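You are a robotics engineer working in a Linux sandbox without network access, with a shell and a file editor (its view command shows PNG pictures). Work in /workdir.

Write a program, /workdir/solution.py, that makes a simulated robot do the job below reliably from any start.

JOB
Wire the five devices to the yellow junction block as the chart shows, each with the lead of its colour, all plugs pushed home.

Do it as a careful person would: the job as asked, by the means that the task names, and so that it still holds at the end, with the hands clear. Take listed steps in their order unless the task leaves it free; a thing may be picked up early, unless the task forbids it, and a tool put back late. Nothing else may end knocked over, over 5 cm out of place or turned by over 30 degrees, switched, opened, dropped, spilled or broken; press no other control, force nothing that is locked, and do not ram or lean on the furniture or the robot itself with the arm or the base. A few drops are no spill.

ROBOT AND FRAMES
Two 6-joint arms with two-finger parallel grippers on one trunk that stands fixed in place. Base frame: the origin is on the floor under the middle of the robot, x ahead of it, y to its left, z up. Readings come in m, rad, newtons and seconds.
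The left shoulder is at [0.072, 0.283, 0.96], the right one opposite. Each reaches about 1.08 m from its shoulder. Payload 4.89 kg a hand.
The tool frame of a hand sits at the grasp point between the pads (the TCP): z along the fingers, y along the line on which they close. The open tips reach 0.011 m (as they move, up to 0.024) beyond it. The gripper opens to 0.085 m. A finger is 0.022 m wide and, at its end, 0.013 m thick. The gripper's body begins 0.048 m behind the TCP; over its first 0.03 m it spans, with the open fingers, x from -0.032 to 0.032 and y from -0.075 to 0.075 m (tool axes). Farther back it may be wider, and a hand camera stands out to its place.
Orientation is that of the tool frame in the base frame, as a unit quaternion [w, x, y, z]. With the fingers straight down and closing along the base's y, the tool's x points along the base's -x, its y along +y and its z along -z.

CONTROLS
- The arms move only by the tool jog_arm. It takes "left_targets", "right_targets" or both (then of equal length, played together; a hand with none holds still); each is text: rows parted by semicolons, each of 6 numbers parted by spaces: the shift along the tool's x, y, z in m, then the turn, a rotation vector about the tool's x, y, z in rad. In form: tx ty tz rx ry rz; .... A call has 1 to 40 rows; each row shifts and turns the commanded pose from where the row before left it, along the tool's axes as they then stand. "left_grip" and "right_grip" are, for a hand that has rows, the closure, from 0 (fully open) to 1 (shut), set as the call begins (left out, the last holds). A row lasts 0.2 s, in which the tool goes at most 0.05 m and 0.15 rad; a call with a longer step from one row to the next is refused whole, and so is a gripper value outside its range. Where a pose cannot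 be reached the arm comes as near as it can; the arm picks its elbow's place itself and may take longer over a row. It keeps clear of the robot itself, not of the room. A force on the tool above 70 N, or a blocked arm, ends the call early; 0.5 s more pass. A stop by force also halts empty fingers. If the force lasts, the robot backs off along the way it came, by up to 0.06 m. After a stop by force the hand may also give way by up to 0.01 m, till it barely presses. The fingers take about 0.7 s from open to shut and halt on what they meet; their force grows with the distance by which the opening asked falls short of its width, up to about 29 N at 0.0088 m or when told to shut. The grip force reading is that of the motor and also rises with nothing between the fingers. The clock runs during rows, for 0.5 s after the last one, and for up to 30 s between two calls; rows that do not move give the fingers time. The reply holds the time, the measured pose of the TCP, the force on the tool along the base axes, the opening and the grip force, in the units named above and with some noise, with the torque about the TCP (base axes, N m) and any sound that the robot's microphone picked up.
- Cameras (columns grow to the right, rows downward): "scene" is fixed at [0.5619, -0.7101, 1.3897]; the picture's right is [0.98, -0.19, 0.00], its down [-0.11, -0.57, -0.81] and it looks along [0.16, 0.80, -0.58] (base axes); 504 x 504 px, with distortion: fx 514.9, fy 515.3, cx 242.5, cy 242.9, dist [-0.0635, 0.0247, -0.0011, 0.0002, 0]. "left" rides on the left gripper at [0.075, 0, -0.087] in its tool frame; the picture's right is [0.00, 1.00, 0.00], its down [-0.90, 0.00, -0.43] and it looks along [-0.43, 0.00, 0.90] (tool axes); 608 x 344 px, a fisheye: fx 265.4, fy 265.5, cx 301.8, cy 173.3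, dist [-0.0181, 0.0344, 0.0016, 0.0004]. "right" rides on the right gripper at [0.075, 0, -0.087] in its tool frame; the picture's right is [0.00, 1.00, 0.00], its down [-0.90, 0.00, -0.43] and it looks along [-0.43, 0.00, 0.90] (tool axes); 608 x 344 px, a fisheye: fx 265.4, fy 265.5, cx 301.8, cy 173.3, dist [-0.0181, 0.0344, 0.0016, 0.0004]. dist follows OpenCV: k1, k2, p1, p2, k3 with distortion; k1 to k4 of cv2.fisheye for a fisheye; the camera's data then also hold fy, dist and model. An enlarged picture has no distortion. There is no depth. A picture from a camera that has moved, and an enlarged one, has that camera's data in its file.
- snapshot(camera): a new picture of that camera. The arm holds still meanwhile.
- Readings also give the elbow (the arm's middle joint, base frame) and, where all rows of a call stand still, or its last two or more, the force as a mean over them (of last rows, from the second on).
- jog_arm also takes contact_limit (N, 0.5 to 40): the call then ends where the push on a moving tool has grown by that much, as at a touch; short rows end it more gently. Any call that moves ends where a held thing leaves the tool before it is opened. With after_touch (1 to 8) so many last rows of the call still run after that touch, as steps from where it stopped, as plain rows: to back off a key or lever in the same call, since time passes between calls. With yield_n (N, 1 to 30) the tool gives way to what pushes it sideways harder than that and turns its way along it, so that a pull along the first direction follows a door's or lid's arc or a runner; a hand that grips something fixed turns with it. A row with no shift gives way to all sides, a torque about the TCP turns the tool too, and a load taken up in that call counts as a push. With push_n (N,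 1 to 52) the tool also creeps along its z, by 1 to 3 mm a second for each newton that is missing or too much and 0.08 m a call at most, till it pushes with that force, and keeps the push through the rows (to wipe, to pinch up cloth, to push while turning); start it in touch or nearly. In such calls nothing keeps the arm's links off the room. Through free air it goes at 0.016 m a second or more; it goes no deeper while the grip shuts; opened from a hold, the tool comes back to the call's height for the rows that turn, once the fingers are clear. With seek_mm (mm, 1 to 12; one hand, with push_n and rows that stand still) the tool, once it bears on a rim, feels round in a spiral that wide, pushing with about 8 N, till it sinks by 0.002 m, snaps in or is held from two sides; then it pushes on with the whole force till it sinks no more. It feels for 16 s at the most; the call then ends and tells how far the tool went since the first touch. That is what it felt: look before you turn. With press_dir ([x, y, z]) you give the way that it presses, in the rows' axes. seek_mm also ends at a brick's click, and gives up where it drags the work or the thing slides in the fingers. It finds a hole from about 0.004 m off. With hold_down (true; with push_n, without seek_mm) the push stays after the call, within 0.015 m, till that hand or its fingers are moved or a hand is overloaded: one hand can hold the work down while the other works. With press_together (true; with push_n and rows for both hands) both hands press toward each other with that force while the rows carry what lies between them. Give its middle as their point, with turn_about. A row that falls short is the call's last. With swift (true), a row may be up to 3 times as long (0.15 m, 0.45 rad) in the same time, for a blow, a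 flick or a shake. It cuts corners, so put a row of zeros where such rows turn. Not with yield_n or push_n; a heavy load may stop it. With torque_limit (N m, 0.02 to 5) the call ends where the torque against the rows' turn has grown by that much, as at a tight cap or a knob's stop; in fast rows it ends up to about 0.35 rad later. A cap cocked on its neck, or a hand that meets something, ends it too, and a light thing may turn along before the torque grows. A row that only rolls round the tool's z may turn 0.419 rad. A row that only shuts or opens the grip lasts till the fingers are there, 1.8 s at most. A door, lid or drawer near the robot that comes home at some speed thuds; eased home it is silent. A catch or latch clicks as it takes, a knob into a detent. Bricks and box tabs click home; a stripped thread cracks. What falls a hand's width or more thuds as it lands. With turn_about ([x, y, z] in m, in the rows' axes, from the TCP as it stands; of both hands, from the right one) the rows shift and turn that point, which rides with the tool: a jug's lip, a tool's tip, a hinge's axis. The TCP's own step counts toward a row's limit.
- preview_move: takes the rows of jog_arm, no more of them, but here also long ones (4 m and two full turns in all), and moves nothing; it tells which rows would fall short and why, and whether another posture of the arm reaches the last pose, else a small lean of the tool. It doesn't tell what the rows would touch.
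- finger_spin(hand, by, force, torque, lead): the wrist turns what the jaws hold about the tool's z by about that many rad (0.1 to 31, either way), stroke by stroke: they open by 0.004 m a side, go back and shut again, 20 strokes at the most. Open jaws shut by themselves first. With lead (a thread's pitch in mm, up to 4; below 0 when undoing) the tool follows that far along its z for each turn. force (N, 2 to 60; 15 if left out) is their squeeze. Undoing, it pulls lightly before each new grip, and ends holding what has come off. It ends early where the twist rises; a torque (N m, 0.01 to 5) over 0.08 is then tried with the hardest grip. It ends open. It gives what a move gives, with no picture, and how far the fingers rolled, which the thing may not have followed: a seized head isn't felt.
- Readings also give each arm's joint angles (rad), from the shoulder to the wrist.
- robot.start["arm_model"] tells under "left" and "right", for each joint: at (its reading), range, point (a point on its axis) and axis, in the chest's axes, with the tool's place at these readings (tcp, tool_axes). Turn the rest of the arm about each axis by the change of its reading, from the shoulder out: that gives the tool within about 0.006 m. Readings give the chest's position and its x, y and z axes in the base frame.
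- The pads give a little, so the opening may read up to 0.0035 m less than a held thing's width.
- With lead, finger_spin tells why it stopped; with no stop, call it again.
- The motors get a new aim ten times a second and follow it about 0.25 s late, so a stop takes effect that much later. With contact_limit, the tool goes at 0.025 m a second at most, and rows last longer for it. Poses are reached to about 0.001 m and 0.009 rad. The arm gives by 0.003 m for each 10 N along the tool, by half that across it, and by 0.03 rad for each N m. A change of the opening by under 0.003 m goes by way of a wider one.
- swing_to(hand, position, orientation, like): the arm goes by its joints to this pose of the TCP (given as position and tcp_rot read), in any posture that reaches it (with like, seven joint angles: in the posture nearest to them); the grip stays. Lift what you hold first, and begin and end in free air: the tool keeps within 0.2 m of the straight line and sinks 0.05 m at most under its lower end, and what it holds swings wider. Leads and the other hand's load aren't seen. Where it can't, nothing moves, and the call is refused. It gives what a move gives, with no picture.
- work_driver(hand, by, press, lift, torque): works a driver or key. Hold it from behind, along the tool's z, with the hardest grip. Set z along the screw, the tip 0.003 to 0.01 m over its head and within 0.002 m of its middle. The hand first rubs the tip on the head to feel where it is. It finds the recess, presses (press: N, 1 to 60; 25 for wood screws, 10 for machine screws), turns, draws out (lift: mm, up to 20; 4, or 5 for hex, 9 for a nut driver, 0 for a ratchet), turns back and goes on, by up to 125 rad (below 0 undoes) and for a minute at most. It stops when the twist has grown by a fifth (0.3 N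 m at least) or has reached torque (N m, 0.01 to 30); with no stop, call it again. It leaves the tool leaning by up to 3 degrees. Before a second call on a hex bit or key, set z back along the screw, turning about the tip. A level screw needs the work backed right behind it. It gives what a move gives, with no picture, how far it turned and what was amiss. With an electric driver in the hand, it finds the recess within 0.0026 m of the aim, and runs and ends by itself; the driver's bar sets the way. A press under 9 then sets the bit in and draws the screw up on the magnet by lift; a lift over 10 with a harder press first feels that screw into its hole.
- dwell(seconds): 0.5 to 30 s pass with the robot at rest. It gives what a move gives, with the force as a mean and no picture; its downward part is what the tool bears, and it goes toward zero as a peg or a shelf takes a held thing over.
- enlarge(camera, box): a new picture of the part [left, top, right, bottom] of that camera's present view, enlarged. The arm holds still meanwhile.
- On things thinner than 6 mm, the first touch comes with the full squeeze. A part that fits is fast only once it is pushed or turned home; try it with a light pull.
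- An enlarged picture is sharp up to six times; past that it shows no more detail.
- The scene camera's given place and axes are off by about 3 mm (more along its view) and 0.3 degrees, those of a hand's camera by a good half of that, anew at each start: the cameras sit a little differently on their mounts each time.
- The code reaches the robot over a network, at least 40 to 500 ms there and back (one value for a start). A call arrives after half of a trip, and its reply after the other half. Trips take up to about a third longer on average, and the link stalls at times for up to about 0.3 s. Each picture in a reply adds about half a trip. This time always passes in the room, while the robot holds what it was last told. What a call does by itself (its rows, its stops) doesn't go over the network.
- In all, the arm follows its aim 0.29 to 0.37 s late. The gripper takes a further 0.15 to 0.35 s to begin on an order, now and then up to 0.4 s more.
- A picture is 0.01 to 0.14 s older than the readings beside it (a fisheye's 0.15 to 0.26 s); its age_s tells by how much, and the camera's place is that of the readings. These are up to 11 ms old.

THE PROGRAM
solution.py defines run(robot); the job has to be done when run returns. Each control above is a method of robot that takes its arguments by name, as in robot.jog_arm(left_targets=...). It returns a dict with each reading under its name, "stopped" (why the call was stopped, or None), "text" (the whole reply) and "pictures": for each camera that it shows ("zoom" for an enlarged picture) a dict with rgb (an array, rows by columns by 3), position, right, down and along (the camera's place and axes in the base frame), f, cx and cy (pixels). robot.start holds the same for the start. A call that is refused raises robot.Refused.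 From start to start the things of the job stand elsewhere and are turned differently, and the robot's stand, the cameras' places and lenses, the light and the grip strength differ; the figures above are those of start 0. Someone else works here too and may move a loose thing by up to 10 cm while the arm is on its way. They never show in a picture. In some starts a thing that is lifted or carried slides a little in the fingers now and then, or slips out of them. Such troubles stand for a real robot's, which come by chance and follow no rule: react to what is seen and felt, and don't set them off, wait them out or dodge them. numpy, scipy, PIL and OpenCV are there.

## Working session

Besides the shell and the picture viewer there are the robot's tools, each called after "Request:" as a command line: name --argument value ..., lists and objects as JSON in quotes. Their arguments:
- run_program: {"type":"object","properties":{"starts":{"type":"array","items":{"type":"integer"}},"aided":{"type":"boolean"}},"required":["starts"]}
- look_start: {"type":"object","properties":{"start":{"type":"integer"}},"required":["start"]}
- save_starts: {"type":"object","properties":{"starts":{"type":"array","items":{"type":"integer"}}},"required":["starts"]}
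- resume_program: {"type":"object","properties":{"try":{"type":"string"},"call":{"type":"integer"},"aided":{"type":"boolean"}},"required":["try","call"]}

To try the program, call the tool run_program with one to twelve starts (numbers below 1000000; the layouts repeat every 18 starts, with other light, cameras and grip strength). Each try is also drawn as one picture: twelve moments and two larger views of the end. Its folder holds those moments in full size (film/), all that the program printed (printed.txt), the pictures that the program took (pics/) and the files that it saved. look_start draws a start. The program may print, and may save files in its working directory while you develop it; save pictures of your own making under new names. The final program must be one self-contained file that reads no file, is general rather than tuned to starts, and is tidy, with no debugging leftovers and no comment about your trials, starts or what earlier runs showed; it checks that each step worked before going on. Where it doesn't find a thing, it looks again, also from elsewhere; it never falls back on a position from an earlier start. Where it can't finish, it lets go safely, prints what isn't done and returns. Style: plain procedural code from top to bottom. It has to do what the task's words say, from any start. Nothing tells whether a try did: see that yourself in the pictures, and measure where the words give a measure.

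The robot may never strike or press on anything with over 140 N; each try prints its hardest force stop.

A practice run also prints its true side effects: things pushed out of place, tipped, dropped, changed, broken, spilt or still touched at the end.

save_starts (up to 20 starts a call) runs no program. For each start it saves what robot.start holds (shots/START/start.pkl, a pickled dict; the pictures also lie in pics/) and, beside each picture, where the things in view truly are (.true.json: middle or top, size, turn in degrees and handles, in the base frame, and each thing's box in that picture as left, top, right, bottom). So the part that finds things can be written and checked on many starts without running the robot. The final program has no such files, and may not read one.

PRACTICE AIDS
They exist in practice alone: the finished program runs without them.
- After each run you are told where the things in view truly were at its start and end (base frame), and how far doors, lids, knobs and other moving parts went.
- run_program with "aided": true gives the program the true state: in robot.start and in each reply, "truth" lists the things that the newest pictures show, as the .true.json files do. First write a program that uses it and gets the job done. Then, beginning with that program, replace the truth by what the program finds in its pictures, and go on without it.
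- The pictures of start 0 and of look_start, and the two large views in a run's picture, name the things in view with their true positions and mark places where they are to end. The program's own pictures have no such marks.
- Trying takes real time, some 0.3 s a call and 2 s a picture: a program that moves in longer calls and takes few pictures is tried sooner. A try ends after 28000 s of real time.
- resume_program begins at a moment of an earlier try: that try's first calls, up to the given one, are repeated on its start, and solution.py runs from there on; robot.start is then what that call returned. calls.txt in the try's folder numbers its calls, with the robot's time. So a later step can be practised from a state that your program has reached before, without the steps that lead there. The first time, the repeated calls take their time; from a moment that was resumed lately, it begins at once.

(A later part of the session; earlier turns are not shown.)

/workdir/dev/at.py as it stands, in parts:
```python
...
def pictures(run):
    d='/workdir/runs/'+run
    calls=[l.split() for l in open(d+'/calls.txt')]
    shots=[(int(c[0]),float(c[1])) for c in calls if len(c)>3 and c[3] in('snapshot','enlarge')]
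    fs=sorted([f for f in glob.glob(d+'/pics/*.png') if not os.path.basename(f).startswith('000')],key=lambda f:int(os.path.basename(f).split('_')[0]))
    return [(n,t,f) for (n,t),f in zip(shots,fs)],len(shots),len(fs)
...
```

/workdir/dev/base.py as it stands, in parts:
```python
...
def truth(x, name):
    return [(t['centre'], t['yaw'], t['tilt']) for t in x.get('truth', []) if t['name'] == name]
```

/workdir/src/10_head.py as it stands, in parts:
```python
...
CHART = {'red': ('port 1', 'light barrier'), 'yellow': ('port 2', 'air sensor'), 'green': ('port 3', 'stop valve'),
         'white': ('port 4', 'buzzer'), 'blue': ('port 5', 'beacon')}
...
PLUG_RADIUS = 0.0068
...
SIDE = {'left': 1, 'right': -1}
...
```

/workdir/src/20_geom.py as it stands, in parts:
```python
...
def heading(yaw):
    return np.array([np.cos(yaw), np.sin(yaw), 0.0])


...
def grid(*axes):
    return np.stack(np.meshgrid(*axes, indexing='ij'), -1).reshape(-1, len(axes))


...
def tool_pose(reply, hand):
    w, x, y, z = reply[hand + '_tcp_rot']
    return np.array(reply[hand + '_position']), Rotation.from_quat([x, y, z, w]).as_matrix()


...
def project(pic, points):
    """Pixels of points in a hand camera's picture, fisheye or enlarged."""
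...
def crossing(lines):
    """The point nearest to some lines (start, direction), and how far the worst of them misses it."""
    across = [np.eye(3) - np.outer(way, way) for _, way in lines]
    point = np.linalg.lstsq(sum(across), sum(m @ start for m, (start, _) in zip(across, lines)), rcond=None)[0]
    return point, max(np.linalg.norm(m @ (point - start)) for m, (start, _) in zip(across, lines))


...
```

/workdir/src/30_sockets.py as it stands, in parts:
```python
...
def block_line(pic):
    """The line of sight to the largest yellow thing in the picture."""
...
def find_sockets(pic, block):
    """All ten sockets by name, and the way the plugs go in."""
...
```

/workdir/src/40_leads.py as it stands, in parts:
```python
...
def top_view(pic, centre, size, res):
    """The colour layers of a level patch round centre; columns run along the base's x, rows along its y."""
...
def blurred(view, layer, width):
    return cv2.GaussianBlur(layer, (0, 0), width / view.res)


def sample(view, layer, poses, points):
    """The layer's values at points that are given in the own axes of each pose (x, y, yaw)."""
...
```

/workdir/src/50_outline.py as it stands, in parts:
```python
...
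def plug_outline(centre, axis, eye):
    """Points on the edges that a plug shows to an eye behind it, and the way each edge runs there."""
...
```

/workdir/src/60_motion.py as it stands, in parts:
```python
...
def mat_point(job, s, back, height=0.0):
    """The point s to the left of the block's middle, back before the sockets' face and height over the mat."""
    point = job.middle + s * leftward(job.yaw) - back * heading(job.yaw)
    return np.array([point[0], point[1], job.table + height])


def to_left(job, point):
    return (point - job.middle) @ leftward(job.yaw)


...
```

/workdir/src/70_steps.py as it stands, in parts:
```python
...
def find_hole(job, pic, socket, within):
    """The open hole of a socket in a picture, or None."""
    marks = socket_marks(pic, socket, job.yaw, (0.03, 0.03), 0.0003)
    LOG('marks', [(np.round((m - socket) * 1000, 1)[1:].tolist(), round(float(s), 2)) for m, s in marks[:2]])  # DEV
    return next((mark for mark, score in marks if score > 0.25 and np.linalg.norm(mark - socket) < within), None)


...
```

View /tmp/a.png

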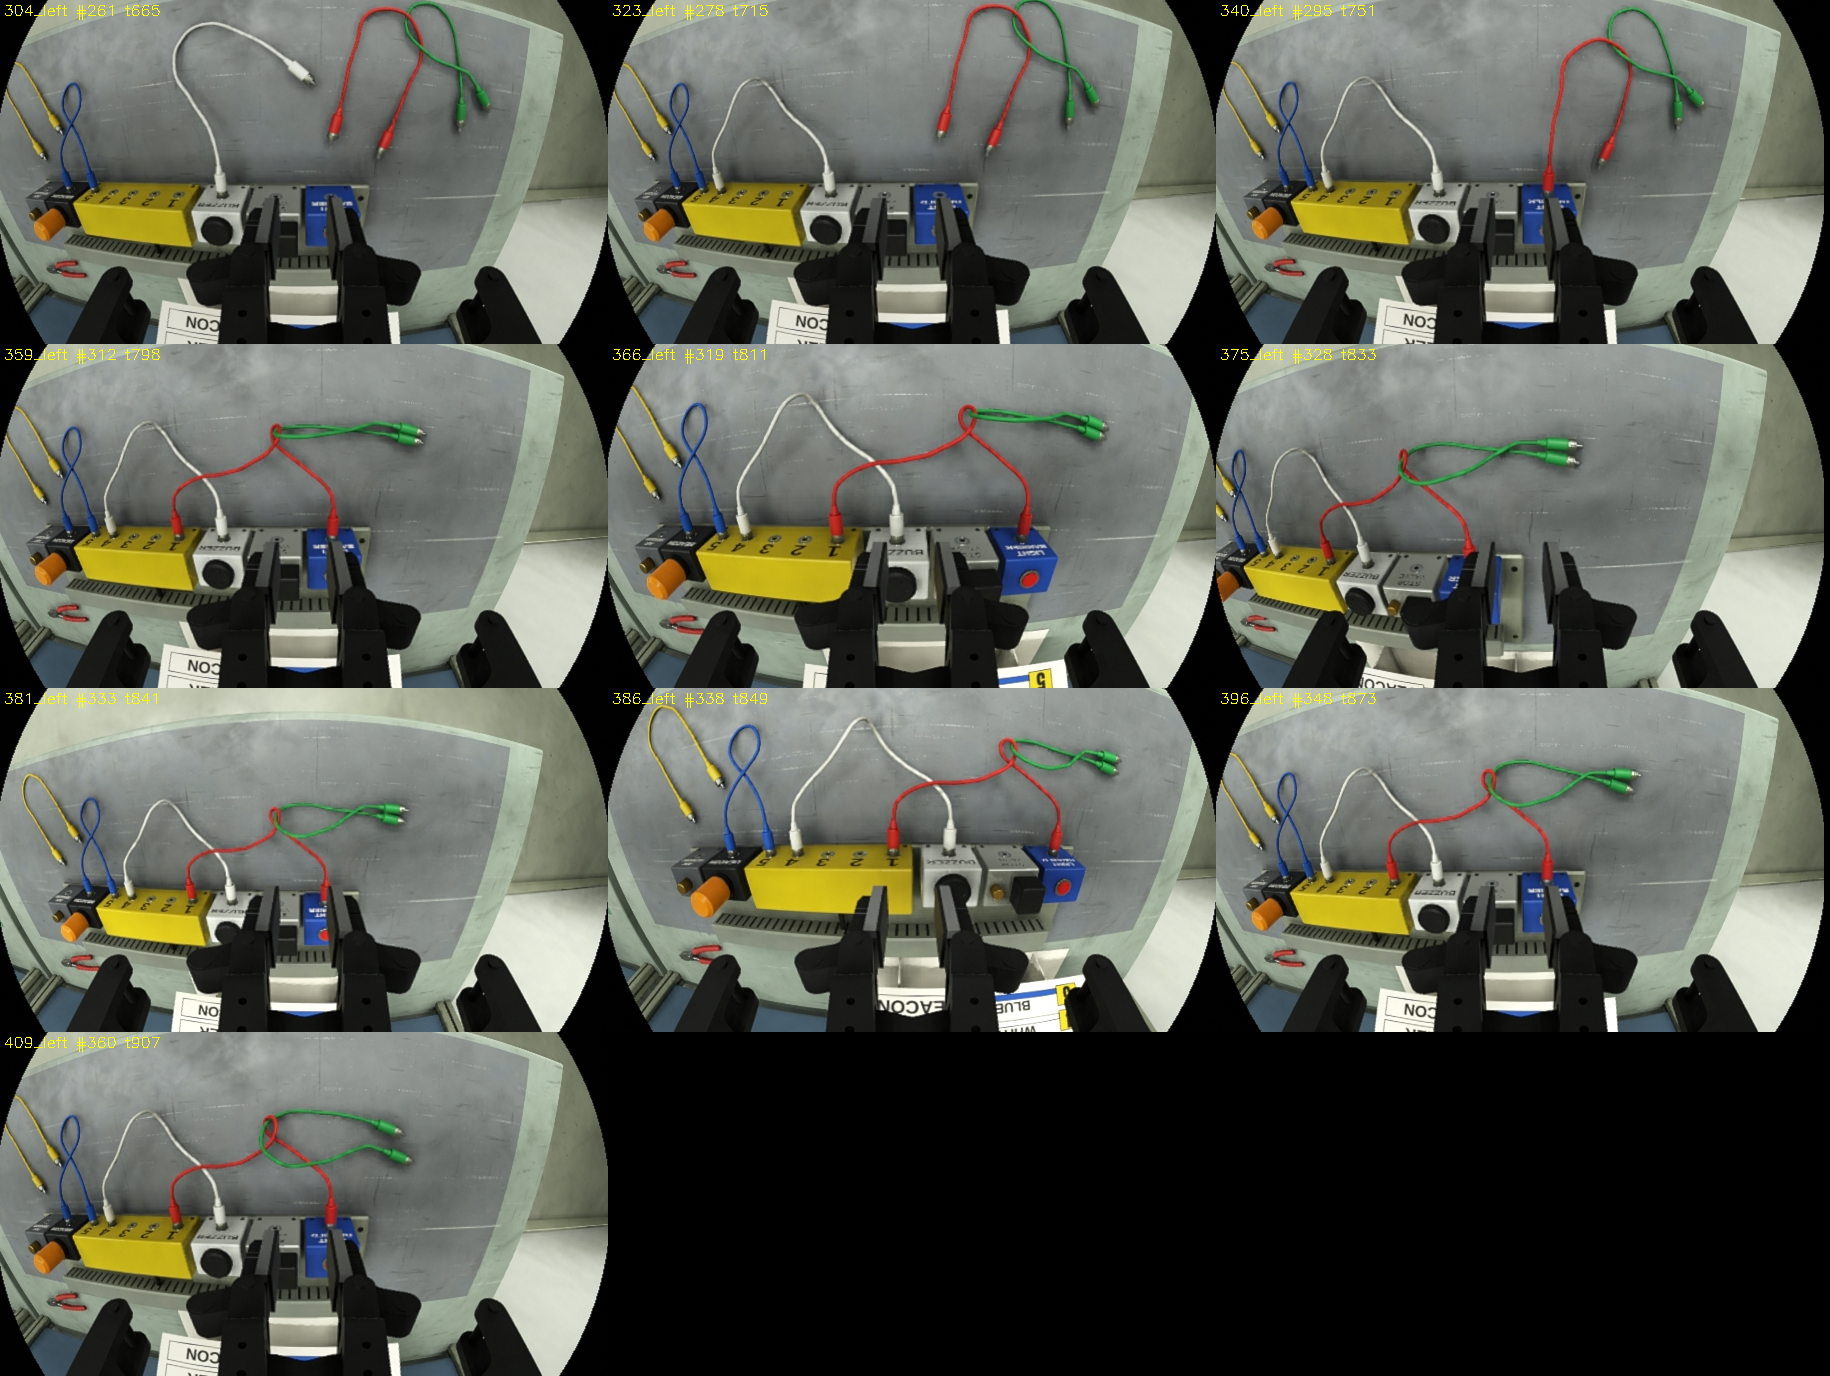

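View /tmp/b.png

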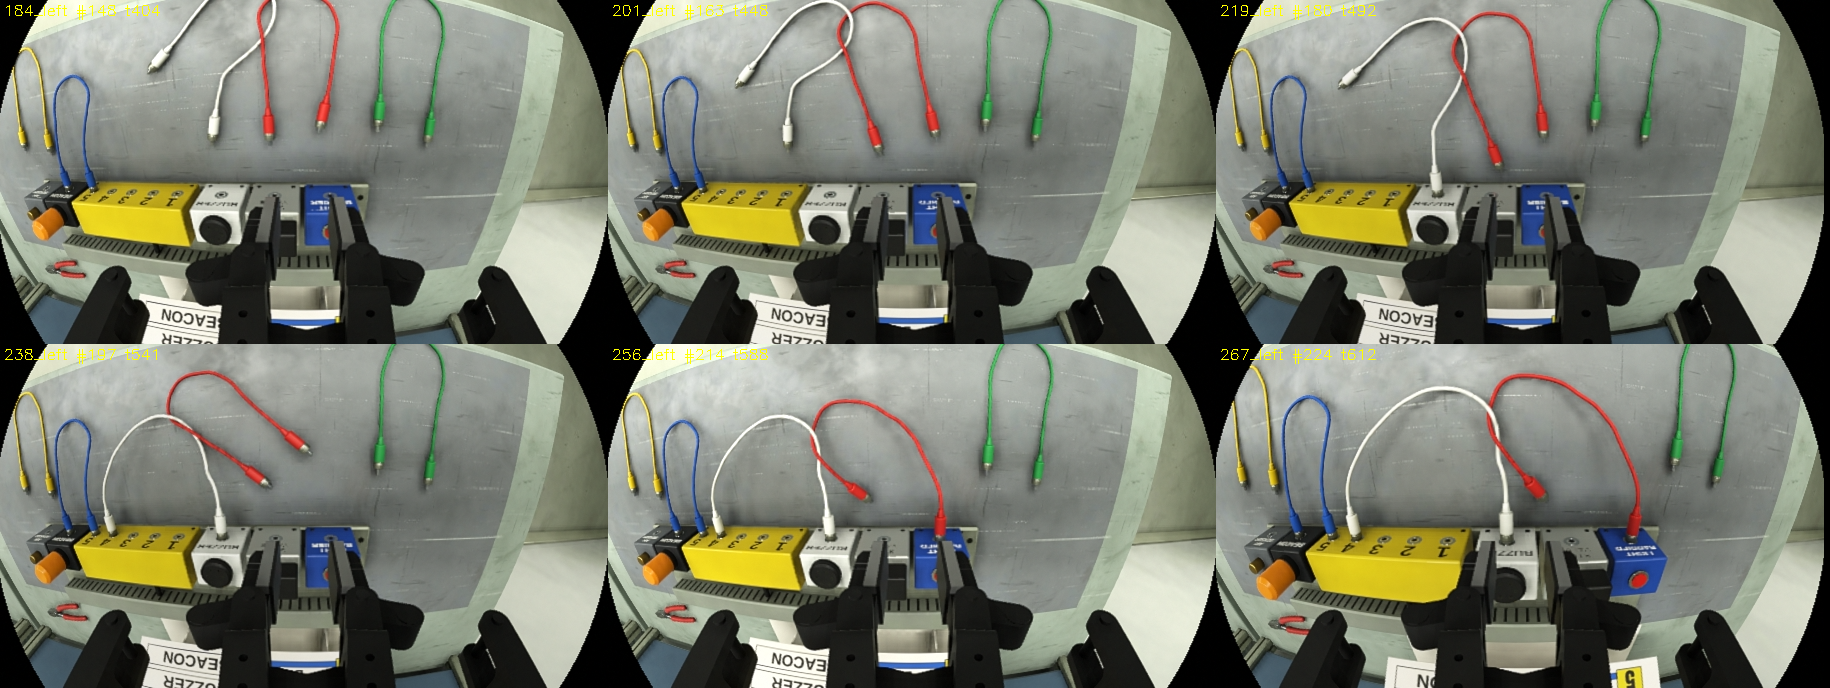

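```bash
cd /workdir && ls shots | tr '\n' ' '; ls shots/0 shots/0/pics; python3 - <<'E'
import json,glob,numpy as np
for s in range(18):
    T={}
    for f in glob.glob('/workdir/shots/%d/**/*.true.json'%s,recursive=True):
        d=json.load(open(f)); d=d if isinstance(d,list) else d.get('things',d)
        for t in d: T[(t['name'],tuple(t.get('centre',t.get('top',[]))))]=t
    blk=[t for t in T.values() if 'block' in t['name']][0]; y0=blk['centre'][1]; x0=blk['centre'][0]
    P=sorted([(t['centre'][1]-y0,t['name'][0].upper(),t['centre'][0],t['centre'][2]) for t in T.values() if t['name'].endswith('plug')])
    print(s,'%.2f'%x0,' '.join('%s%+.2f/%.2f'%(c,y,(0.84 if x0<0.9 else 0.89)-x) for y,c,x,z in P))
E
```

```text
0 1 10 11 12 13 14 15 16 17 2 3 4 5 6 7 8 9 shots/0:
pics
start.pkl

shots/0/pics:
000_left.json
000_left.png
000_left.true.json
000_right.json
000_right.png
000_right.true.json
000_scene.json
000_scene.png
000_scene.true.jsonTraceback (most recent call last):
  File "<stdin>", line 7, in <module>
IndexError: list index out of range
```

```bash
cd /workdir && python3 - <<'E'
import json,glob,numpy as np
d=json.load(open('/workdir/shots/0/pics/000_scene.true.json')); print(type(d), str(d)[:600])
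d=d if isinstance(d,list) else list(d.values())[0]
print(sorted(set(t['name'] for t in d)))
E
```

```text
<class 'dict'> {'time_s': 0.0, 'things': [{'name': 'green lead', 'centre': [0.589, 0.283, 0.743], 'corners': [[0.54, 0.319, 0.741], [0.532, 0.26, 0.741], [0.666, 0.23, 0.746], [0.674, 0.32, 0.746]], 'top_z': 0.746, 'box': [141, 209, 205, 236]}, {'name': 'green plug', 'centre': [0.698, 0.318, 0.746], 'size': [0.014, 0.014, 0.052], 'yaw': -95.0, 'tilt': 90, 'foot_top_z': [0.737, 0.756], 'box': [203, 206, 225, 212]}, {'name': 'green plug', 'centre': [0.69, 0.228, 0.746], 'size': [0.014, 0.014, 0.052], 'yaw': -95.0, 'tilt': 90, 'foot_top_z': [0.737, 0.756], 'box': [205, 227, 228, 234]}, {'name': 'red lead', 'cenTraceback (most recent call last):
  File "<stdin>", line 4, in <module>
TypeError: 'float' object is not iterable
```

```bash
cd /workdir && python3 - <<'E'
import json,glob,numpy as np
for s in range(18):
    T={}
    for f in glob.glob('/workdir/shots/%d/pics/*.true.json'%s):
        for t in json.load(open(f))['things']: T[(t['name'],tuple(t.get('centre',[])))]=t
    if s==0: print(sorted(set(k[0] for k in T)))
    P=sorted([(t['centre'][1],t['name'][0].upper(),t['centre'][0],t['centre'][2]) for t in T.values() if t['name'].endswith('plug')])
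    o=[t for t in T.values() if not t['name'].endswith(('plug','lead'))]
    print(s,' '.join('%s%+.2f/%.2f'%(c,y,x) for y,c,x,z in P), ''.join(p[1] for p in P))
E
```

```text
['blue lead', 'blue plug', 'green lead', 'green plug', 'red lead', 'red plug', 'white lead', 'white plug', 'yellow lead', 'yellow plug']
0 Y-0.22/0.73 B-0.18/0.77 Y-0.13/0.77 B-0.09/0.74 W-0.04/0.77 W+0.05/0.79 R+0.10/0.74 R+0.18/0.72 G+0.23/0.69 G+0.32/0.70 YBYBWWRRGG
1 Y-0.24/0.83 Y-0.17/0.78 B-0.03/0.75 W+0.01/0.84 B+0.06/0.72 W+0.10/0.84 R+0.13/0.74 G+0.19/0.72 R+0.20/0.79 G+0.27/0.75 YYBWBWRGRG
2 Y-0.35/0.68 B-0.29/0.74 Y-0.26/0.67 W-0.24/0.80 B-0.20/0.76 W-0.15/0.80 R-0.10/0.73 R-0.01/0.72 G+0.04/0.75 G+0.13/0.76 YBYWBWRRGG
3 Y-0.45/0.75 Y-0.36/0.76 B-0.28/0.73 B-0.19/0.77 W-0.13/0.78 W-0.07/0.70 R-0.01/0.79 G+0.04/0.75 R+0.08/0.80 G+0.13/0.72 YYBBWWRGRG
4 Y-0.43/0.73 Y-0.34/0.71 B-0.28/0.75 W-0.24/0.78 B-0.21/0.75 W-0.15/0.76 R-0.08/0.71 R+0.01/0.68 G+0.19/0.79 G+0.28/0.76 YYBWBWRRGG
5 Y-0.32/0.83 Y-0.23/0.84 B-0.19/0.79 B-0.10/0.76 W-0.05/0.81 W+0.04/0.82 R+0.11/0.84 R+0.20/0.81 G+0.26/0.83 G+0.35/0.81 YYBBWWRRGG
6 Y-0.30/0.81 Y-0.22/0.80 B-0.14/0.82 B-0.06/0.82 W+0.01/0.80 W+0.10/0.79 R+0.14/0.81 G+0.18/0.71 R+0.23/0.80 G+0.27/0.73 YYBBWWRGRG
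7 Y-0.34/0.77 Y-0.25/0.78 B-0.17/0.75 B-0.08/0.79 W-0.02/0.83 W+0.07/0.83 R+0.08/0.75 R+0.16/0.80 G+0.26/0.84 G+0.35/0.84 YYBBWWRRGG
8 Y-0.29/0.76 Y-0.20/0.76 B-0.14/0.75 B-0.05/0.74 W-0.00/0.76 W+0.09/0.77 R+0.16/0.77 R+0.24/0.79 G+0.31/0.78 G+0.40/0.81 YYBBWWRRGG
9 Y-0.40/0.73 Y-0.31/0.75 B-0.24/0.74 B-0.15/0.75 W-0.10/0.78 R-0.06/0.73 W-0.01/0.78 R+0.03/0.79 G+0.23/0.79 G+0.32/0.77 YYBBWRWRGG
10 Y-0.36/0.77 Y-0.28/0.73 B-0.17/0.79 B-0.08/0.77 W-0.04/0.80 R+0.01/0.73 W+0.05/0.78 R+0.10/0.72 G+0.27/0.77 G+0.34/0.72 YYBBWRWRGG
11 Y-0.36/0.76 Y-0.27/0.78 B-0.18/0.73 B-0.09/0.76 W-0.05/0.76 W+0.04/0.76 R+0.10/0.75 R+0.18/0.78 G+0.25/0.70 G+0.33/0.73 YYBBWWRRGG
12 Y-0.30/0.83 Y-0.21/0.84 B-0.14/0.80 B-0.05/0.77 W-0.00/0.83 W+0.08/0.81 R+0.15/0.79 R+0.24/0.80 G+0.30/0.78 G+0.38/0.82 YYBBWWRRGG
13 Y-0.34/0.75 Y-0.25/0.77 B-0.19/0.74 B-0.10/0.74 W-0.04/0.75 R+0.03/0.71 W+0.04/0.79 R+0.11/0.68 G+0.26/0.75 G+0.35/0.74 YYBBWRWRGG
14 Y-0.46/0.80 Y-0.37/0.81 B-0.29/0.78 B-0.21/0.81 W-0.16/0.80 W-0.07/0.80 R-0.01/0.78 R+0.06/0.83 G+0.20/0.82 G+0.28/0.86 YYBBWWRRGG
15 Y-0.18/0.70 Y-0.09/0.71 B-0.06/0.79 W+0.01/0.84 B+0.03/0.76 W+0.10/0.84 R+0.14/0.85 G+0.20/0.73 R+0.23/0.85 G+0.29/0.72 YYBWBWRGRG
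16 Y-0.23/0.73 B-0.19/0.73 Y-0.14/0.73 B-0.10/0.72 W-0.05/0.79 W+0.04/0.79 R+0.12/0.80 R+0.21/0.79 G+0.24/0.71 G+0.31/0.67 YBYBWWRRGG
17 Y-0.27/0.74 Y-0.18/0.75 B-0.12/0.81 B-0.03/0.80 W+0.03/0.80 W+0.12/0.78 R+0.16/0.78 R+0.25/0.79 G+0.31/0.83 G+0.40/0.85 YYBBWWRRGG
```

```bash
cd /workdir && cat dev/data.py | head -30; cat runs/012_start38/pics/011_left.json; head -c 900 runs/012_start38/log.txt; ls runs
```

```text
import glob, pickle, numpy as np
def top_views():
    out=[]
    for d in sorted(glob.glob('runs/007_*')):
        log=pickle.load(open(d+'/log.pkl','rb'))
        items=[(p,l.get('truth',[])) for l in log for p in l['pictures'].values()]
        c=np.array(open(d+'/printed.txt').readline().split('[')[1].split(']')[0].split(),float)
        mid = np.array([0.84 + 0.05 * round((c[0] - 0.873) / 0.05), -0.035 + 0.05 * round((c[1] + 0.035) / 0.05), 0.785])
        allt={}
        for l in log:
            for t in l.get('truth',[]):
                if 'plug' in t['name']: allt[(t['name'],round(t['centre'][0],2),round(t['centre'][1],2))]=t
        for k in (6,7,12,13): out.append((d[-2:]+'_%d'%k,items[k][0],list(allt.values()),mid))
    return out
{"position": [0.6727, 0.1152, 1.0755], "right": [0.003, 1.0, 0.0019], "down": [0.9042, -0.0035, 0.4273], "along": [0.4273, 0.0004, -0.9042], "f": 265.4, "cx": 301.8, "cy": 173.3, "fy": 265.5, "dist": [-0.0181, 0.0344, 0.0016, 0.0004], "model": "fisheye", "age_s": 0.184}housings [39, 92, 147, 205]
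housings [31, 73, 134, 196]
order [('blue', 0), ('white', 1), ('red', 1), ('green', 1), ('yellow', -1)]
  #12 23.1 l [0.7595 0.2152 0.7751] F [1.8, -0.2, -0.5] w 0.0 contact_limit  
  #13 25.9 l [0.759  0.2147 0.766 ] F [0.3, -0.3, 0.4] w 0.0 contact_limit stopped in row 11 (left hand): the force on the tool changed by as much as was asked; the commanded pose now lies on the row's line, as far along as t stopped in row 11 (left hand): the force on the tool changed by as much as was asked; the commanded pose now lies on the row's line, as far along as the tool got
table 0.7406 0.7397 [0.3, -0.3, 0.4] stopped in row 11 (left hand): the force on the tool changed by as much as was asked; the commanded pose now lies on the row's line, as far along as the tool got
  #14 27.5 l [0.7611 0.2155 0.8601] F [-0.5, -0.1, 0.7] w 0.0247  

t=30 blue {'r': ['0.120/0.121/9 s0.002_start1
003_start0
004_start0
005_start0
006_start0
007_start18
007_start19
007_start20
007_start21
007_start22
007_start23
007_start24
007_start25
007_start27
007_start31
007_start32
007_start33
008_start0
008_start8
009_start8
010_start0
011_start36
011_start44
012_start37
012_start38
012_start39
012_start42
012_start45
012_start49
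012_start50
012_start51
```

```bash
cd /workdir && cat > dev/lib.py <<'E'
import glob,json,os,time,sys,pickle
sys.path.insert(0,'/workdir/dev')
for _f in sorted(glob.glob('/workdir/src/[1-9]*.py')): exec(compile(''.join(l if not l.rstrip().endswith('# DEV') else '\n' for l in open(_f)),_f,'exec'))
from at import pictures
np.set_printoptions(precision=3,suppress=True,linewidth=200)
def load_pic(f):
    p=json.load(open(f[:-4]+'.json')); p={k:(np.array(v) if isinstance(v,list) else v) for k,v in p.items()}
    p['rgb']=np.ascontiguousarray(cv2.imread(f)[:,:,::-1]); return p
def run_shots(run):
    """(call, time, file, truth, last readings)"""
    P,a,b=pictures(run); T={}
    for l in open('/workdir/runs/%s/truth.jsonl'%run):
        n,name,kw,t,last=json.loads(l); T[n]=(t,last)
    return [(n,t,f,*T.get(n,([],{}))) for n,t,f in P]
def fake_job(run):
    S=run_shots(run); blk=crossing([block_line(load_pic(s[2])) for s in S[:2]])[0]
    mid=np.array([0.84+0.05*round((blk[0]-0.873)/0.05),-0.035+0.05*round((blk[1]+0.035)/0.05),0.785])
    return SimpleNamespace(middle=mid,yaw=0.0,table=0.74,seated={},not_there=[],misses=[]),S
def mat_views(job,S):
    """pairs of look-over views"""
    for a,b in zip(S[4:],S[5:]):
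        if a[2].endswith('left.png') and b[2].endswith('right.png') and b[0]==a[0]+1:
            V=[]
            for s in (a,b):
                p=load_pic(s[2]); V.append(top_view(p,mat_point(job,to_left(job,p['position']),0.135,PLUG_RADIUS),(0.29,0.64),0.001)); V[-1].pic=p
            yield a[0],a[1],V,a[3]+b[3]
COL={'red':(255,0,0),'yellow':(255,255,0),'green':(0,255,0),'blue':(0,80,255),'white':(255,255,255)}
def paint(view):
    im=sum(view.layers[c][...,None]*np.array(v) for c,v in COL.items())+(1-view.seen)[...,None]*60
    return np.ascontiguousarray(im.clip(0,255).astype(np.uint8).transpose(1,0,2)[::-1,::-1,::-1])
RUNS=sorted(os.path.basename(os.path.dirname(f)) for f in glob.glob('/workdir/runs/*/truth.jsonl'))
E
cat > dev/t_over.py <<'E'
exec(open('/workdir/dev/lib.py').read())
def lies_over(view, upper, lower):
    cells=np.argwhere((view.layers[upper]>0.5)&(view.layers[lower]<0.5))
    if not len(cells): return 0
    places=view.corner[:2]+view.res*cells[:,::-1]
    poses=np.vstack([np.c_[places,np.full(len(places),a)] for a in np.arange(24)*np.pi/24])
    under=blurred(view,view.layers[lower],0.0007)
    best=np.max([sample(view,under,poses,np.array([[-gap-0.006,0],[-gap,0],[gap,0],[gap+0.006,0]])).min(1) for gap in (0.005,0.009)],axis=0).reshape(24,-1).max(0)
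    return np.sum(best>0.5)*(view.res*1000)**2
ims=[]
for run in RUNS:
    job,S=fake_job(run)
    n,t,V,T=next(mat_views(job,S))
    t0=time.time()
    print(run,int(run.split('start')[1])%18,{a[0]+'/'+b[0]:[int(lies_over(v,a,b)) for v in V] for a in CHART for b in CHART if a!=b and any(lies_over(v,a,b) for v in V)},round(time.time()-t0,2))
    ims.append(np.hstack([paint(v) for v in V]))
cv2.imwrite('/tmp/a.png',np.vstack(ims[-8:][:6]))
E
python3 dev/t_over.py
```

```text
Traceback (most recent call last):
  File "/workdir/dev/t_over.py", line 15, in <module>
    print(run,int(run.split('start')[1])%18,{a[0]+'/'+b[0]:[int(lies_over(v,a,b)) for v in V] for a in CHART for b in CHART if a!=b and any(lies_over(v,a,b) for v in V)},round(time.time()-t0,2))
                                                                                                                                        ~~~^^^^^^^^^^^^^^^^^^^^^^^^^^^^^
  File "/workdir/dev/t_over.py", line 15, in <genexpr>
    print(run,int(run.split('start')[1])%18,{a[0]+'/'+b[0]:[int(lies_over(v,a,b)) for v in V] for a in CHART for b in CHART if a!=b and any(lies_over(v,a,b) for v in V)},round(time.time()-t0,2))
                                                                                                                                            ~~~~~~~~~^^^^^^^
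  File "/workdir/dev/t_over.py", line 8, in lies_over
    best=np.max([sample(view,under,poses,np.array([[-gap-0.006,0],[-gap,0],[gap,0],[gap+0.006,0]])).min(1) for gap in (0.005,0.009)],axis=0).reshape(24,-1).max(0)
                 ~~~~~~^^^^^^^^^^^^^^^^^^^^^^^^^^^^^^^^^^^^^^^^^^^^^^^^^^^^^^^^^^^^^^^^^^^^^^^^^^^^
  File "/workdir/src/40_leads.py", line 57, in sample
    return cv2.remap(layer, (x / view.res).astype(np.float32), (y / view.res).astype(np.float32), cv2.INTER_LINEAR)
           ~~~~~~~~~^^^^^^^^^^^^^^^^^^^^^^^^^^^^^^^^^^^^^^^^^^^^^^^^^^^^^^^^^^^^^^^^^^^^^^^^^^^^^^^^^^^^^^^^^^^^^^^
cv2.error: OpenCV(4.12.0) /io/opencv/modules/imgproc/src/imgwarp.cpp:1713: error: (-215:Assertion failed) dst.cols < SHRT_MAX && dst.rows < SHRT_MAX && src.cols < SHRT_MAX && src.rows < SHRT_MAX in function 'remap'
```

```bash
cd /workdir && cat > dev/t_over.py <<'E'
exec(open('/workdir/dev/lib.py').read())
def gaps(view, colour):
    layer=blurred(view,view.layers[colour],0.0007)>0.5
    bridged=np.zeros_like(layer)
    for angle,gap in grid(np.arange(24)*np.pi/24,(0.005,0.009)):
        shifts=np.round(np.outer((-gap-0.006,-gap,gap,gap+0.006),heading(angle)[:2])/view.res).astype(int)
        bridged|=np.all([np.roll(layer,shift,axis=(0,1)) for shift in shifts],axis=0)
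    return bridged&~layer
def overs(view):
    out={}
    for b in CHART:
        g=gaps(view,b)
        for a in CHART:
            n=np.sum(g&(view.layers[a]>0.5))*(view.res*1000)**2
            if a!=b and n: out[a[0]+'/'+b[0]]=int(n)
    return out
ims=[]
for run in RUNS:
    job,S=fake_job(run)
    n,t,V,T=next(mat_views(job,S))
    t0=time.time()
    print(run,int(run.split('start')[1])%18,[overs(v) for v in V],round(time.time()-t0,2))
    ims.append(np.hstack([paint(v) for v in V]))
cv2.imwrite('/tmp/a.png',np.vstack([ims[k] for k in (-8,-7,-6,-4,-3,-1)]))
E
python3 dev/t_over.py
```

```text
011_start36 0 [{}, {'r/w': 11}] 0.15
011_start44 8 [{}, {}] 0.09
012_start37 1 [{'w/b': 1}, {'b/w': 12}] 0.1
012_start38 2 [{}, {'r/w': 6, 'b/w': 4, 'w/b': 4}] 0.09
012_start39 3 [{'y/r': 7, 'r/g': 2, 'b/w': 12}, {'b/w': 13}] 0.11
012_start42 6 [{}, {'y/r': 4, 'g/r': 18, 'y/g': 4}] 0.12
012_start45 9 [{'r/w': 1}, {'r/w': 16}] 0.11
012_start49 13 [{'w/r': 20, 'r/w': 24}, {'w/r': 17, 'r/w': 21}] 0.12
012_start50 14 [{}, {}] 0.14
012_start51 15 [{'y/r': 2, 'g/r': 15}, {'y/g': 1, 'y/w': 2, 'b/w': 5, 'y/b': 7}] 0.11
```

View /tmp/a.png

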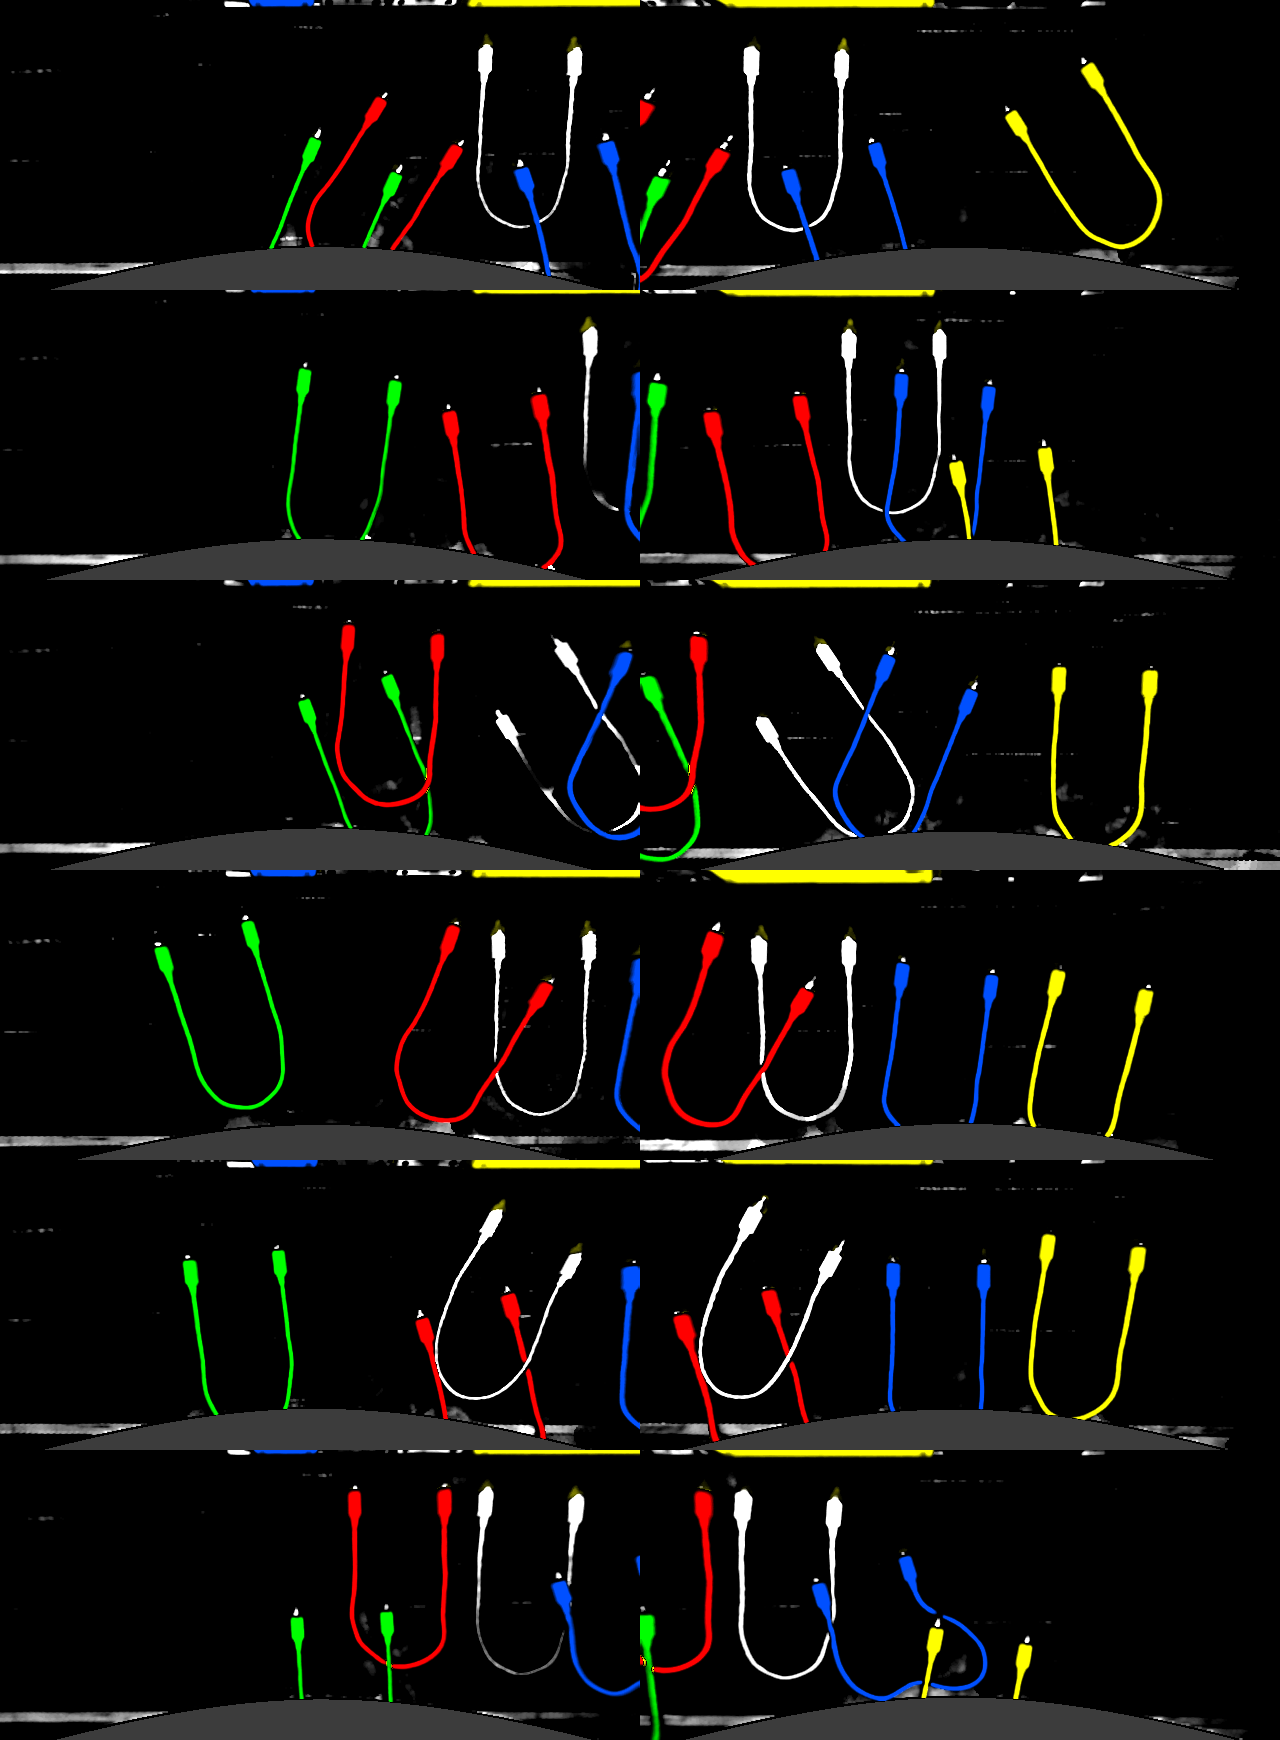

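```bash
cd /workdir && cat > dev/held_data.py <<'E'
import re
def held_cases():
    out=[]
    for run in RUNS:
        S={s[0]:s for s in run_shots(run)}; n=0; colour=None
        for l in open('/workdir/runs/%s/log.txt'%run):
            m=re.match(r'\s+#(\d+) \S+ ([lr]) ',l)
            if m: n=int(m[1]); hand={'l':'left','r':'right'}[m[2]]
            m=re.match(r'>>> join (\w+) \S+ (.*)',l)
            if m: colour,name=m[1],m[2]
            m=re.match(r'held slide \[(.*?)\] pitch (\S+) err \[(.*?)\] tilt (\d+) score (\S+)',l)
            if m and n+1 in S:
                slide,err=np.array(m[1].split(),float)/1000,np.array(m[3].split(),float)/1000
                _,_,f,T,last=S[n+1]; p,R=tool_pose(last,hand)
                t=min([t for t in T if t['name']==colour+' plug'],key=lambda t:np.linalg.norm(t['centre']-p))
                out.append(SimpleNamespace(run=run,n=n+1,f=f,colour=colour,name=name,true=np.array(t['centre']),tilt=t['tilt'],prior=t['centre']+err-slide,side=R[:,1],err=err,score=float(m[5]),p=p,R=R))
    return out
E
python3 - <<'E'
exec(open('/workdir/dev/lib.py').read()); exec(open('/workdir/dev/held_data.py').read())
C=held_cases(); print(len(C))
pe=np.array([c.prior-c.true for c in C])*1000; fe=np.array([c.err for c in C])*1000
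print('prior err',pe.mean(0),pe.std(0),np.abs(pe).max(0)); print('fit err',fe.mean(0),fe.std(0))
for c in C:
    if np.abs(c.prior-c.true).max()>0.004 or np.abs(c.err).max()>0.0042: print(c.run,c.n,c.colour,c.name,(c.prior-c.true)*1000,c.err*1000,c.tilt,c.score)
bad=[c for c in C if np.abs(c.err).max()>0.0045][:12]
ims=[]
for c in bad:
    pic=load_pic(c.f); im=pic['rgb'][:,:,::-1].copy()
    for cen,col in((c.true,(0,255,0)),(c.true+c.err,(0,0,255))):
        for u in project(pic,cen+plug_outline(cen,heading(0),pic['position'])[0]): cv2.circle(im,(int(u[0]),int(u[1])),2,col,-1)
    cv2.putText(im,'%s %d'%(c.run[-2:],c.n),(3,15),0,0.5,(0,255,255),1); ims.append(cv2.resize(im,(450,450)))
while len(ims)%4: ims.append(ims[0]*0)
cv2.imwrite('/tmp/a.png',np.vstack([np.hstack(ims[i:i+4]) for i in range(0,len(ims),4)]))
E
```

```text
117
prior err [ 1.458  0.104 -0.138] [1.9   0.706 1.323] [5.7 2.2 7. ]
fit err [ 1.084 -0.07  -1.101] [2.461 1.597 2.715]
011_start36 122 blue port 5 [5.  1.2 2. ] [ 3.  -2.3 -1.9] 90 0.52
011_start36 186 white buzzer [ 5.7  0.3 -0.2] [-0.7  1.4  2.7] 90 0.52
011_start36 254 green port 3 [ 4.  -0.5  0.3] [ 3.1  0.3 -1.5] 90 0.52
011_start36 271 yellow air sensor [4.4 0.  0.8] [-0.1 -0.8 -0.3] 84 0.55
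011_start44 111 white port 4 [-2.6  0.5 -1.1] [ 2.9  0.2 -4.5] 90 0.51
012_start37 241 white buzzer [ 4.1  0.5 -1.3] [ 1.3  1.6 -1.4] 90 0.58
012_start37 305 red port 1 [ 3.   0.5 -0.4] [ 4.3 -0.3 -3.6] 90 0.53
012_start37 370 green stop valve [ 1.4  0.  -0.8] [ 4.4 -0.3 -3. ] 90 0.52
012_start37 400 green port 3 [ 2.4 -0.6 -2.1] [ 6.  -0.1 -4.4] 87 0.51
012_start38 188 white buzzer [3.7 0.9 1. ] [-4.5  1.4  4.7] 90 0.51
012_start38 333 green port 3 [ 4.1 -0.1  1.8] [-0.4  1.5  2.3] 90 0.51
012_start38 367 yellow port 2 [ 4.4 -1.4 -0.7] [ 2.8 -2.7 -0.7] 91 0.56
012_start39 135 white buzzer [-0.2  0.4 -0.1] [ 6.3 -2.3 -8.7] 90 0.48
012_start39 150 white buzzer [ 0.3 -0.9  1.3] [ 4.7 -1.4 -7.6] 89 0.45
012_start39 165 white buzzer [-0.7 -0.3 -2.5] [ 5.7 -2.7 -7.8] 91 0.49
012_start39 180 white buzzer [0.7 0.3 1.9] [ 4.  -2.6 -6.7] 90 0.44
012_start39 195 white buzzer [1.5 1.4 1.5] [ 5.2 -1.5 -5.9] 90 0.44
012_start39 210 white buzzer [ 2.3 -0.5  0.4] [ 5.1 -1.8 -8.2] 90 0.45
012_start39 327 yellow port 2 [-1.6  0.5  0. ] [-4.7 -1.4  2.3] 90 0.49
012_start45 65 blue port 5 [-1.7 -0.5 -0.6] [ 2.9 -0.8 -6. ] 90 0.49
012_start45 71 blue port 5 [ 2.   0.8 -7. ] [ 1.3  0.3 -6.8] 83 0.46
012_start45 77 blue port 5 [ 1.1 -1.5 -5.5] [ 1.3 -0.2 -4.1] 83 0.45
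012_start49 124 blue beacon [ 5.   0.3 -1.9] [1.9 0.8 1.5] 90 0.57
012_start49 158 white buzzer [ 1.3 -1.1  1. ] [ 5.4  1.3 -7.6] 90 0.47
012_start50 52 blue port 5 [ 4.2 -0.4  0. ] [1.1 0.4 0.7] 90 0.57
012_start50 103 white buzzer [ 3.  -1.1  0. ] [10.   1.3 -6.2] 91 0.43
012_start51 225 red port 1 [ 3.8 -0.2 -0.6] [ 4.6 -0.4 -2.5] 90 0.48
012_start51 259 green port 3 [2.4 0.6 0.9] [ 8.3 -1.5 -5.8] 90 0.46
012_start51 274 green port 3 [ 4.5 -0.1 -0.9] [ 4.8 -1.4 -1.2] 90 0.48
```

View /tmp/a.png

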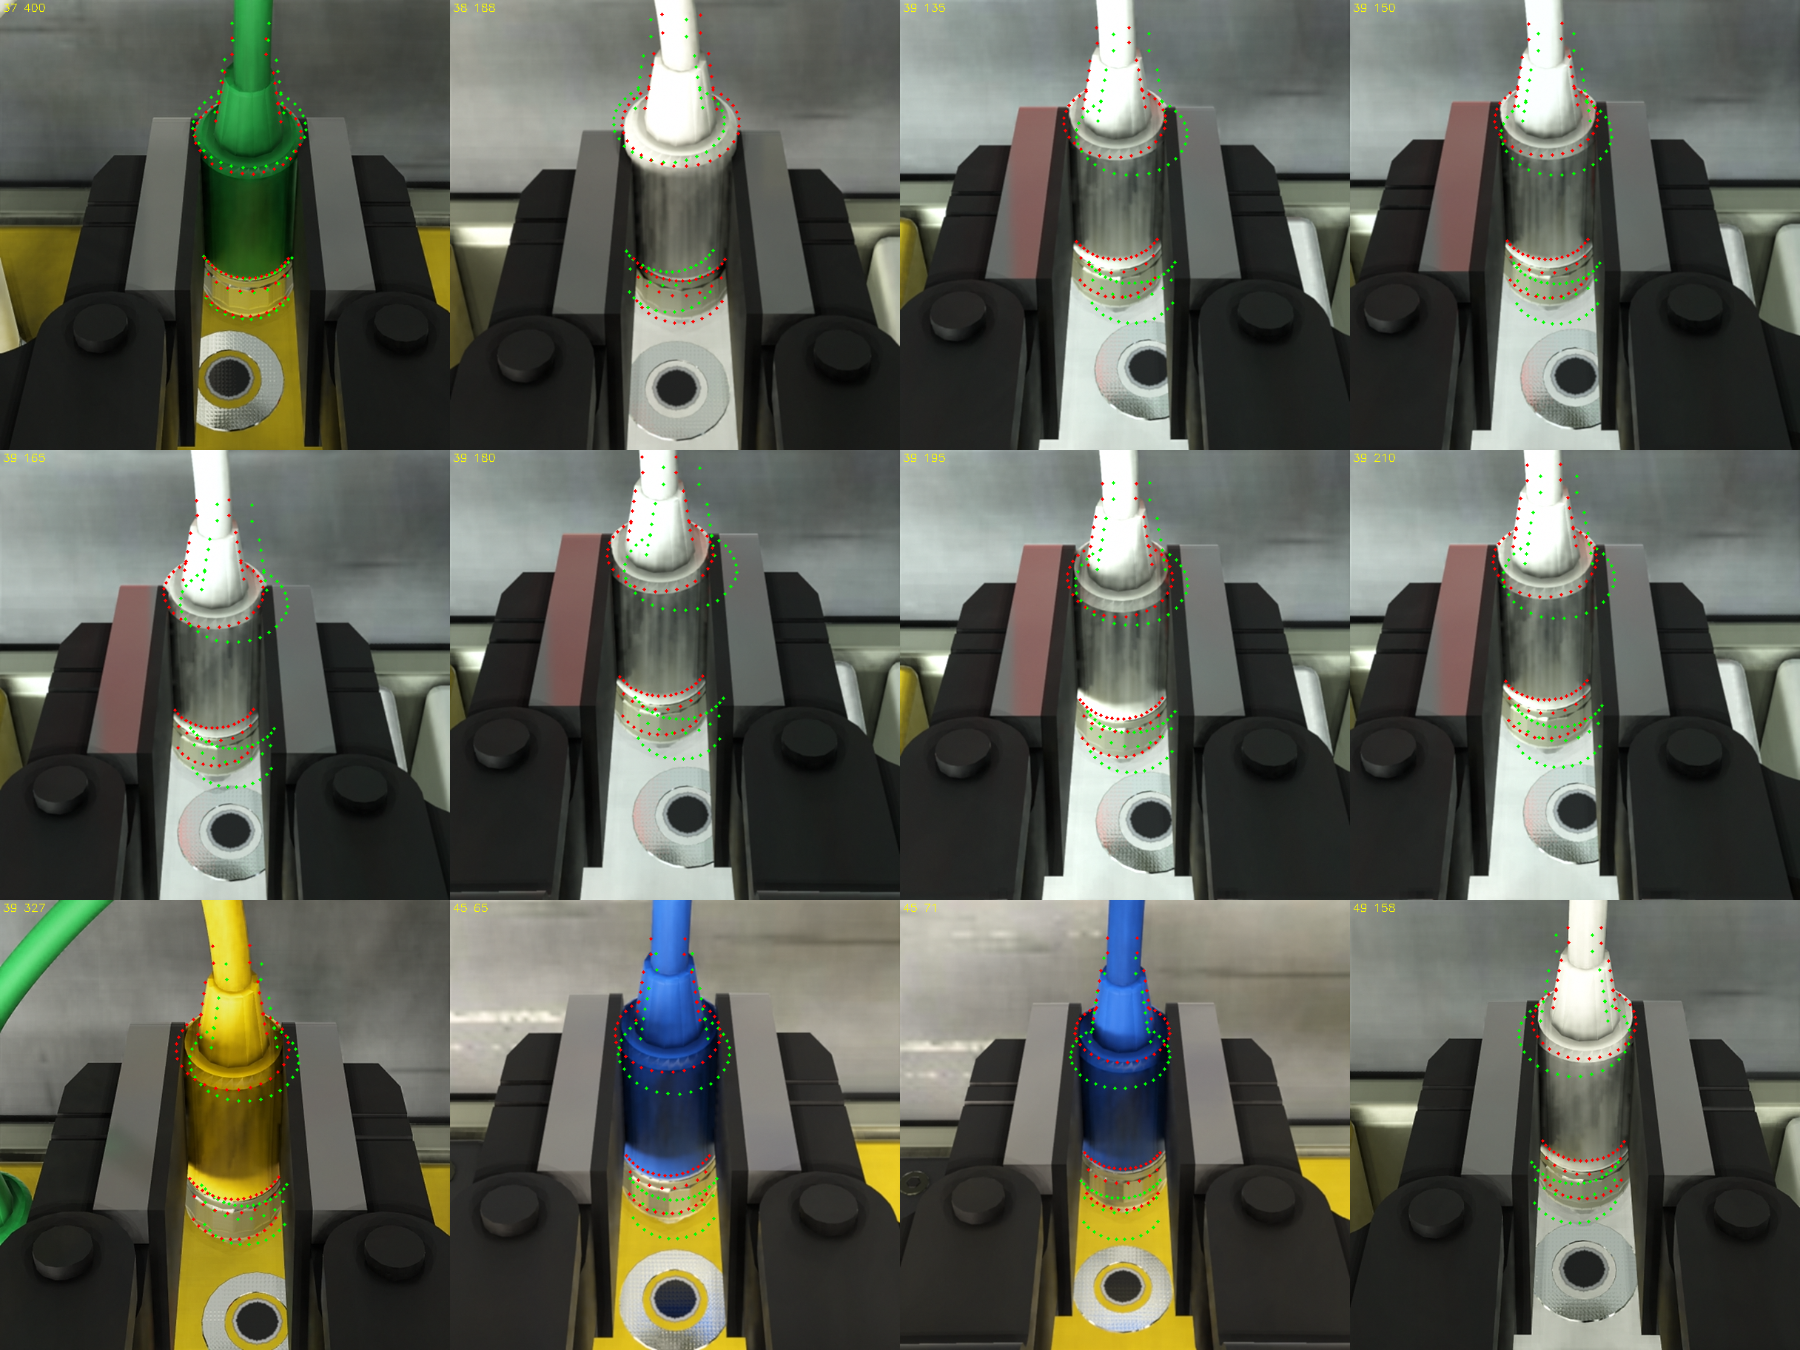

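```bash
cd /workdir && cat > dev/t_held3.py <<'E'
exec(open('/workdir/dev/lib.py').read()); exec(open('/workdir/dev/held_data.py').read())
SS={'light barrier':0.285,'stop valve':0.215,'buzzer':0.145,'beacon':-0.145,'air sensor':-0.215,**{'port %d'%k:0.12-0.04*k for k in range(1,6)}}
def prep():
    C=held_cases(); J={}
    for c in C:
        if c.run not in J:
            job,S=fake_job(c.run); blk=crossing([block_line(load_pic(s[2])) for s in S[:2]])[0]
            job.sockets={h:find_sockets(load_pic(S[2+k][2]),blk)[0] for k,h in enumerate(SIDE)}; J[c.run]=job
        job=J[c.run]; c.pic=load_pic(c.f); hand=min(SIDE,key=lambda h:np.linalg.norm(np.array(json.loads([l for l in open('/workdir/runs/%s/truth.jsonl'%c.run) if l.startswith('[%d,'%c.n)][0])[4][h+'_position'])-c.p))
        s=job.sockets[hand][c.name]; h=find_hole(job,c.pic,s,0.005); c.hole_true=job.middle+[0,SS[c.name],0]
        c.survey_err=s-c.hole_true; c.hole_err=(s if h is None else h)-c.hole_true; c.hole_seen=h is not None; c.hand=hand
    return C
if __name__=='__main__':
    C=prep(); pickle.dump(C,open('/tmp/held.pkl','wb'))
    for k in('survey_err','hole_err'):
        a=np.array([getattr(c,k) for c in C])*1000; print(k,a.mean(0),a.std(0),np.abs(a).max(0))
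    print(sum(c.hole_seen for c in C),len(C))
    for nm,a in (('prior-survey',[c.prior-c.true-c.survey_err for c in C]),('fit-hole',[c.err-c.hole_err for c in C])):
        a=np.array(a)*1000; print(nm,a.mean(0),a.std(0),np.sort(np.hypot(a[:,1],a[:,2]))[[58,105,111,116]])
E
python3 dev/t_held3.py; nproc
```

```text
survey_err [-0.004 -0.674 -0.855] [1.973 1.705 1.446] [4.734 4.959 4.348]
hole_err [-0.004 -0.265 -0.573] [1.973 2.117 1.936] [4.734 4.959 5.044]
98 117
prior-survey [1.462 0.778 0.716] [2.061 1.857 1.744] [2.28  4.26  5.197 6.206]
fit-hole [ 1.088  0.195 -0.527] [2.289 0.821 2.069] [1.303 3.748 4.92  8.037]
2
```

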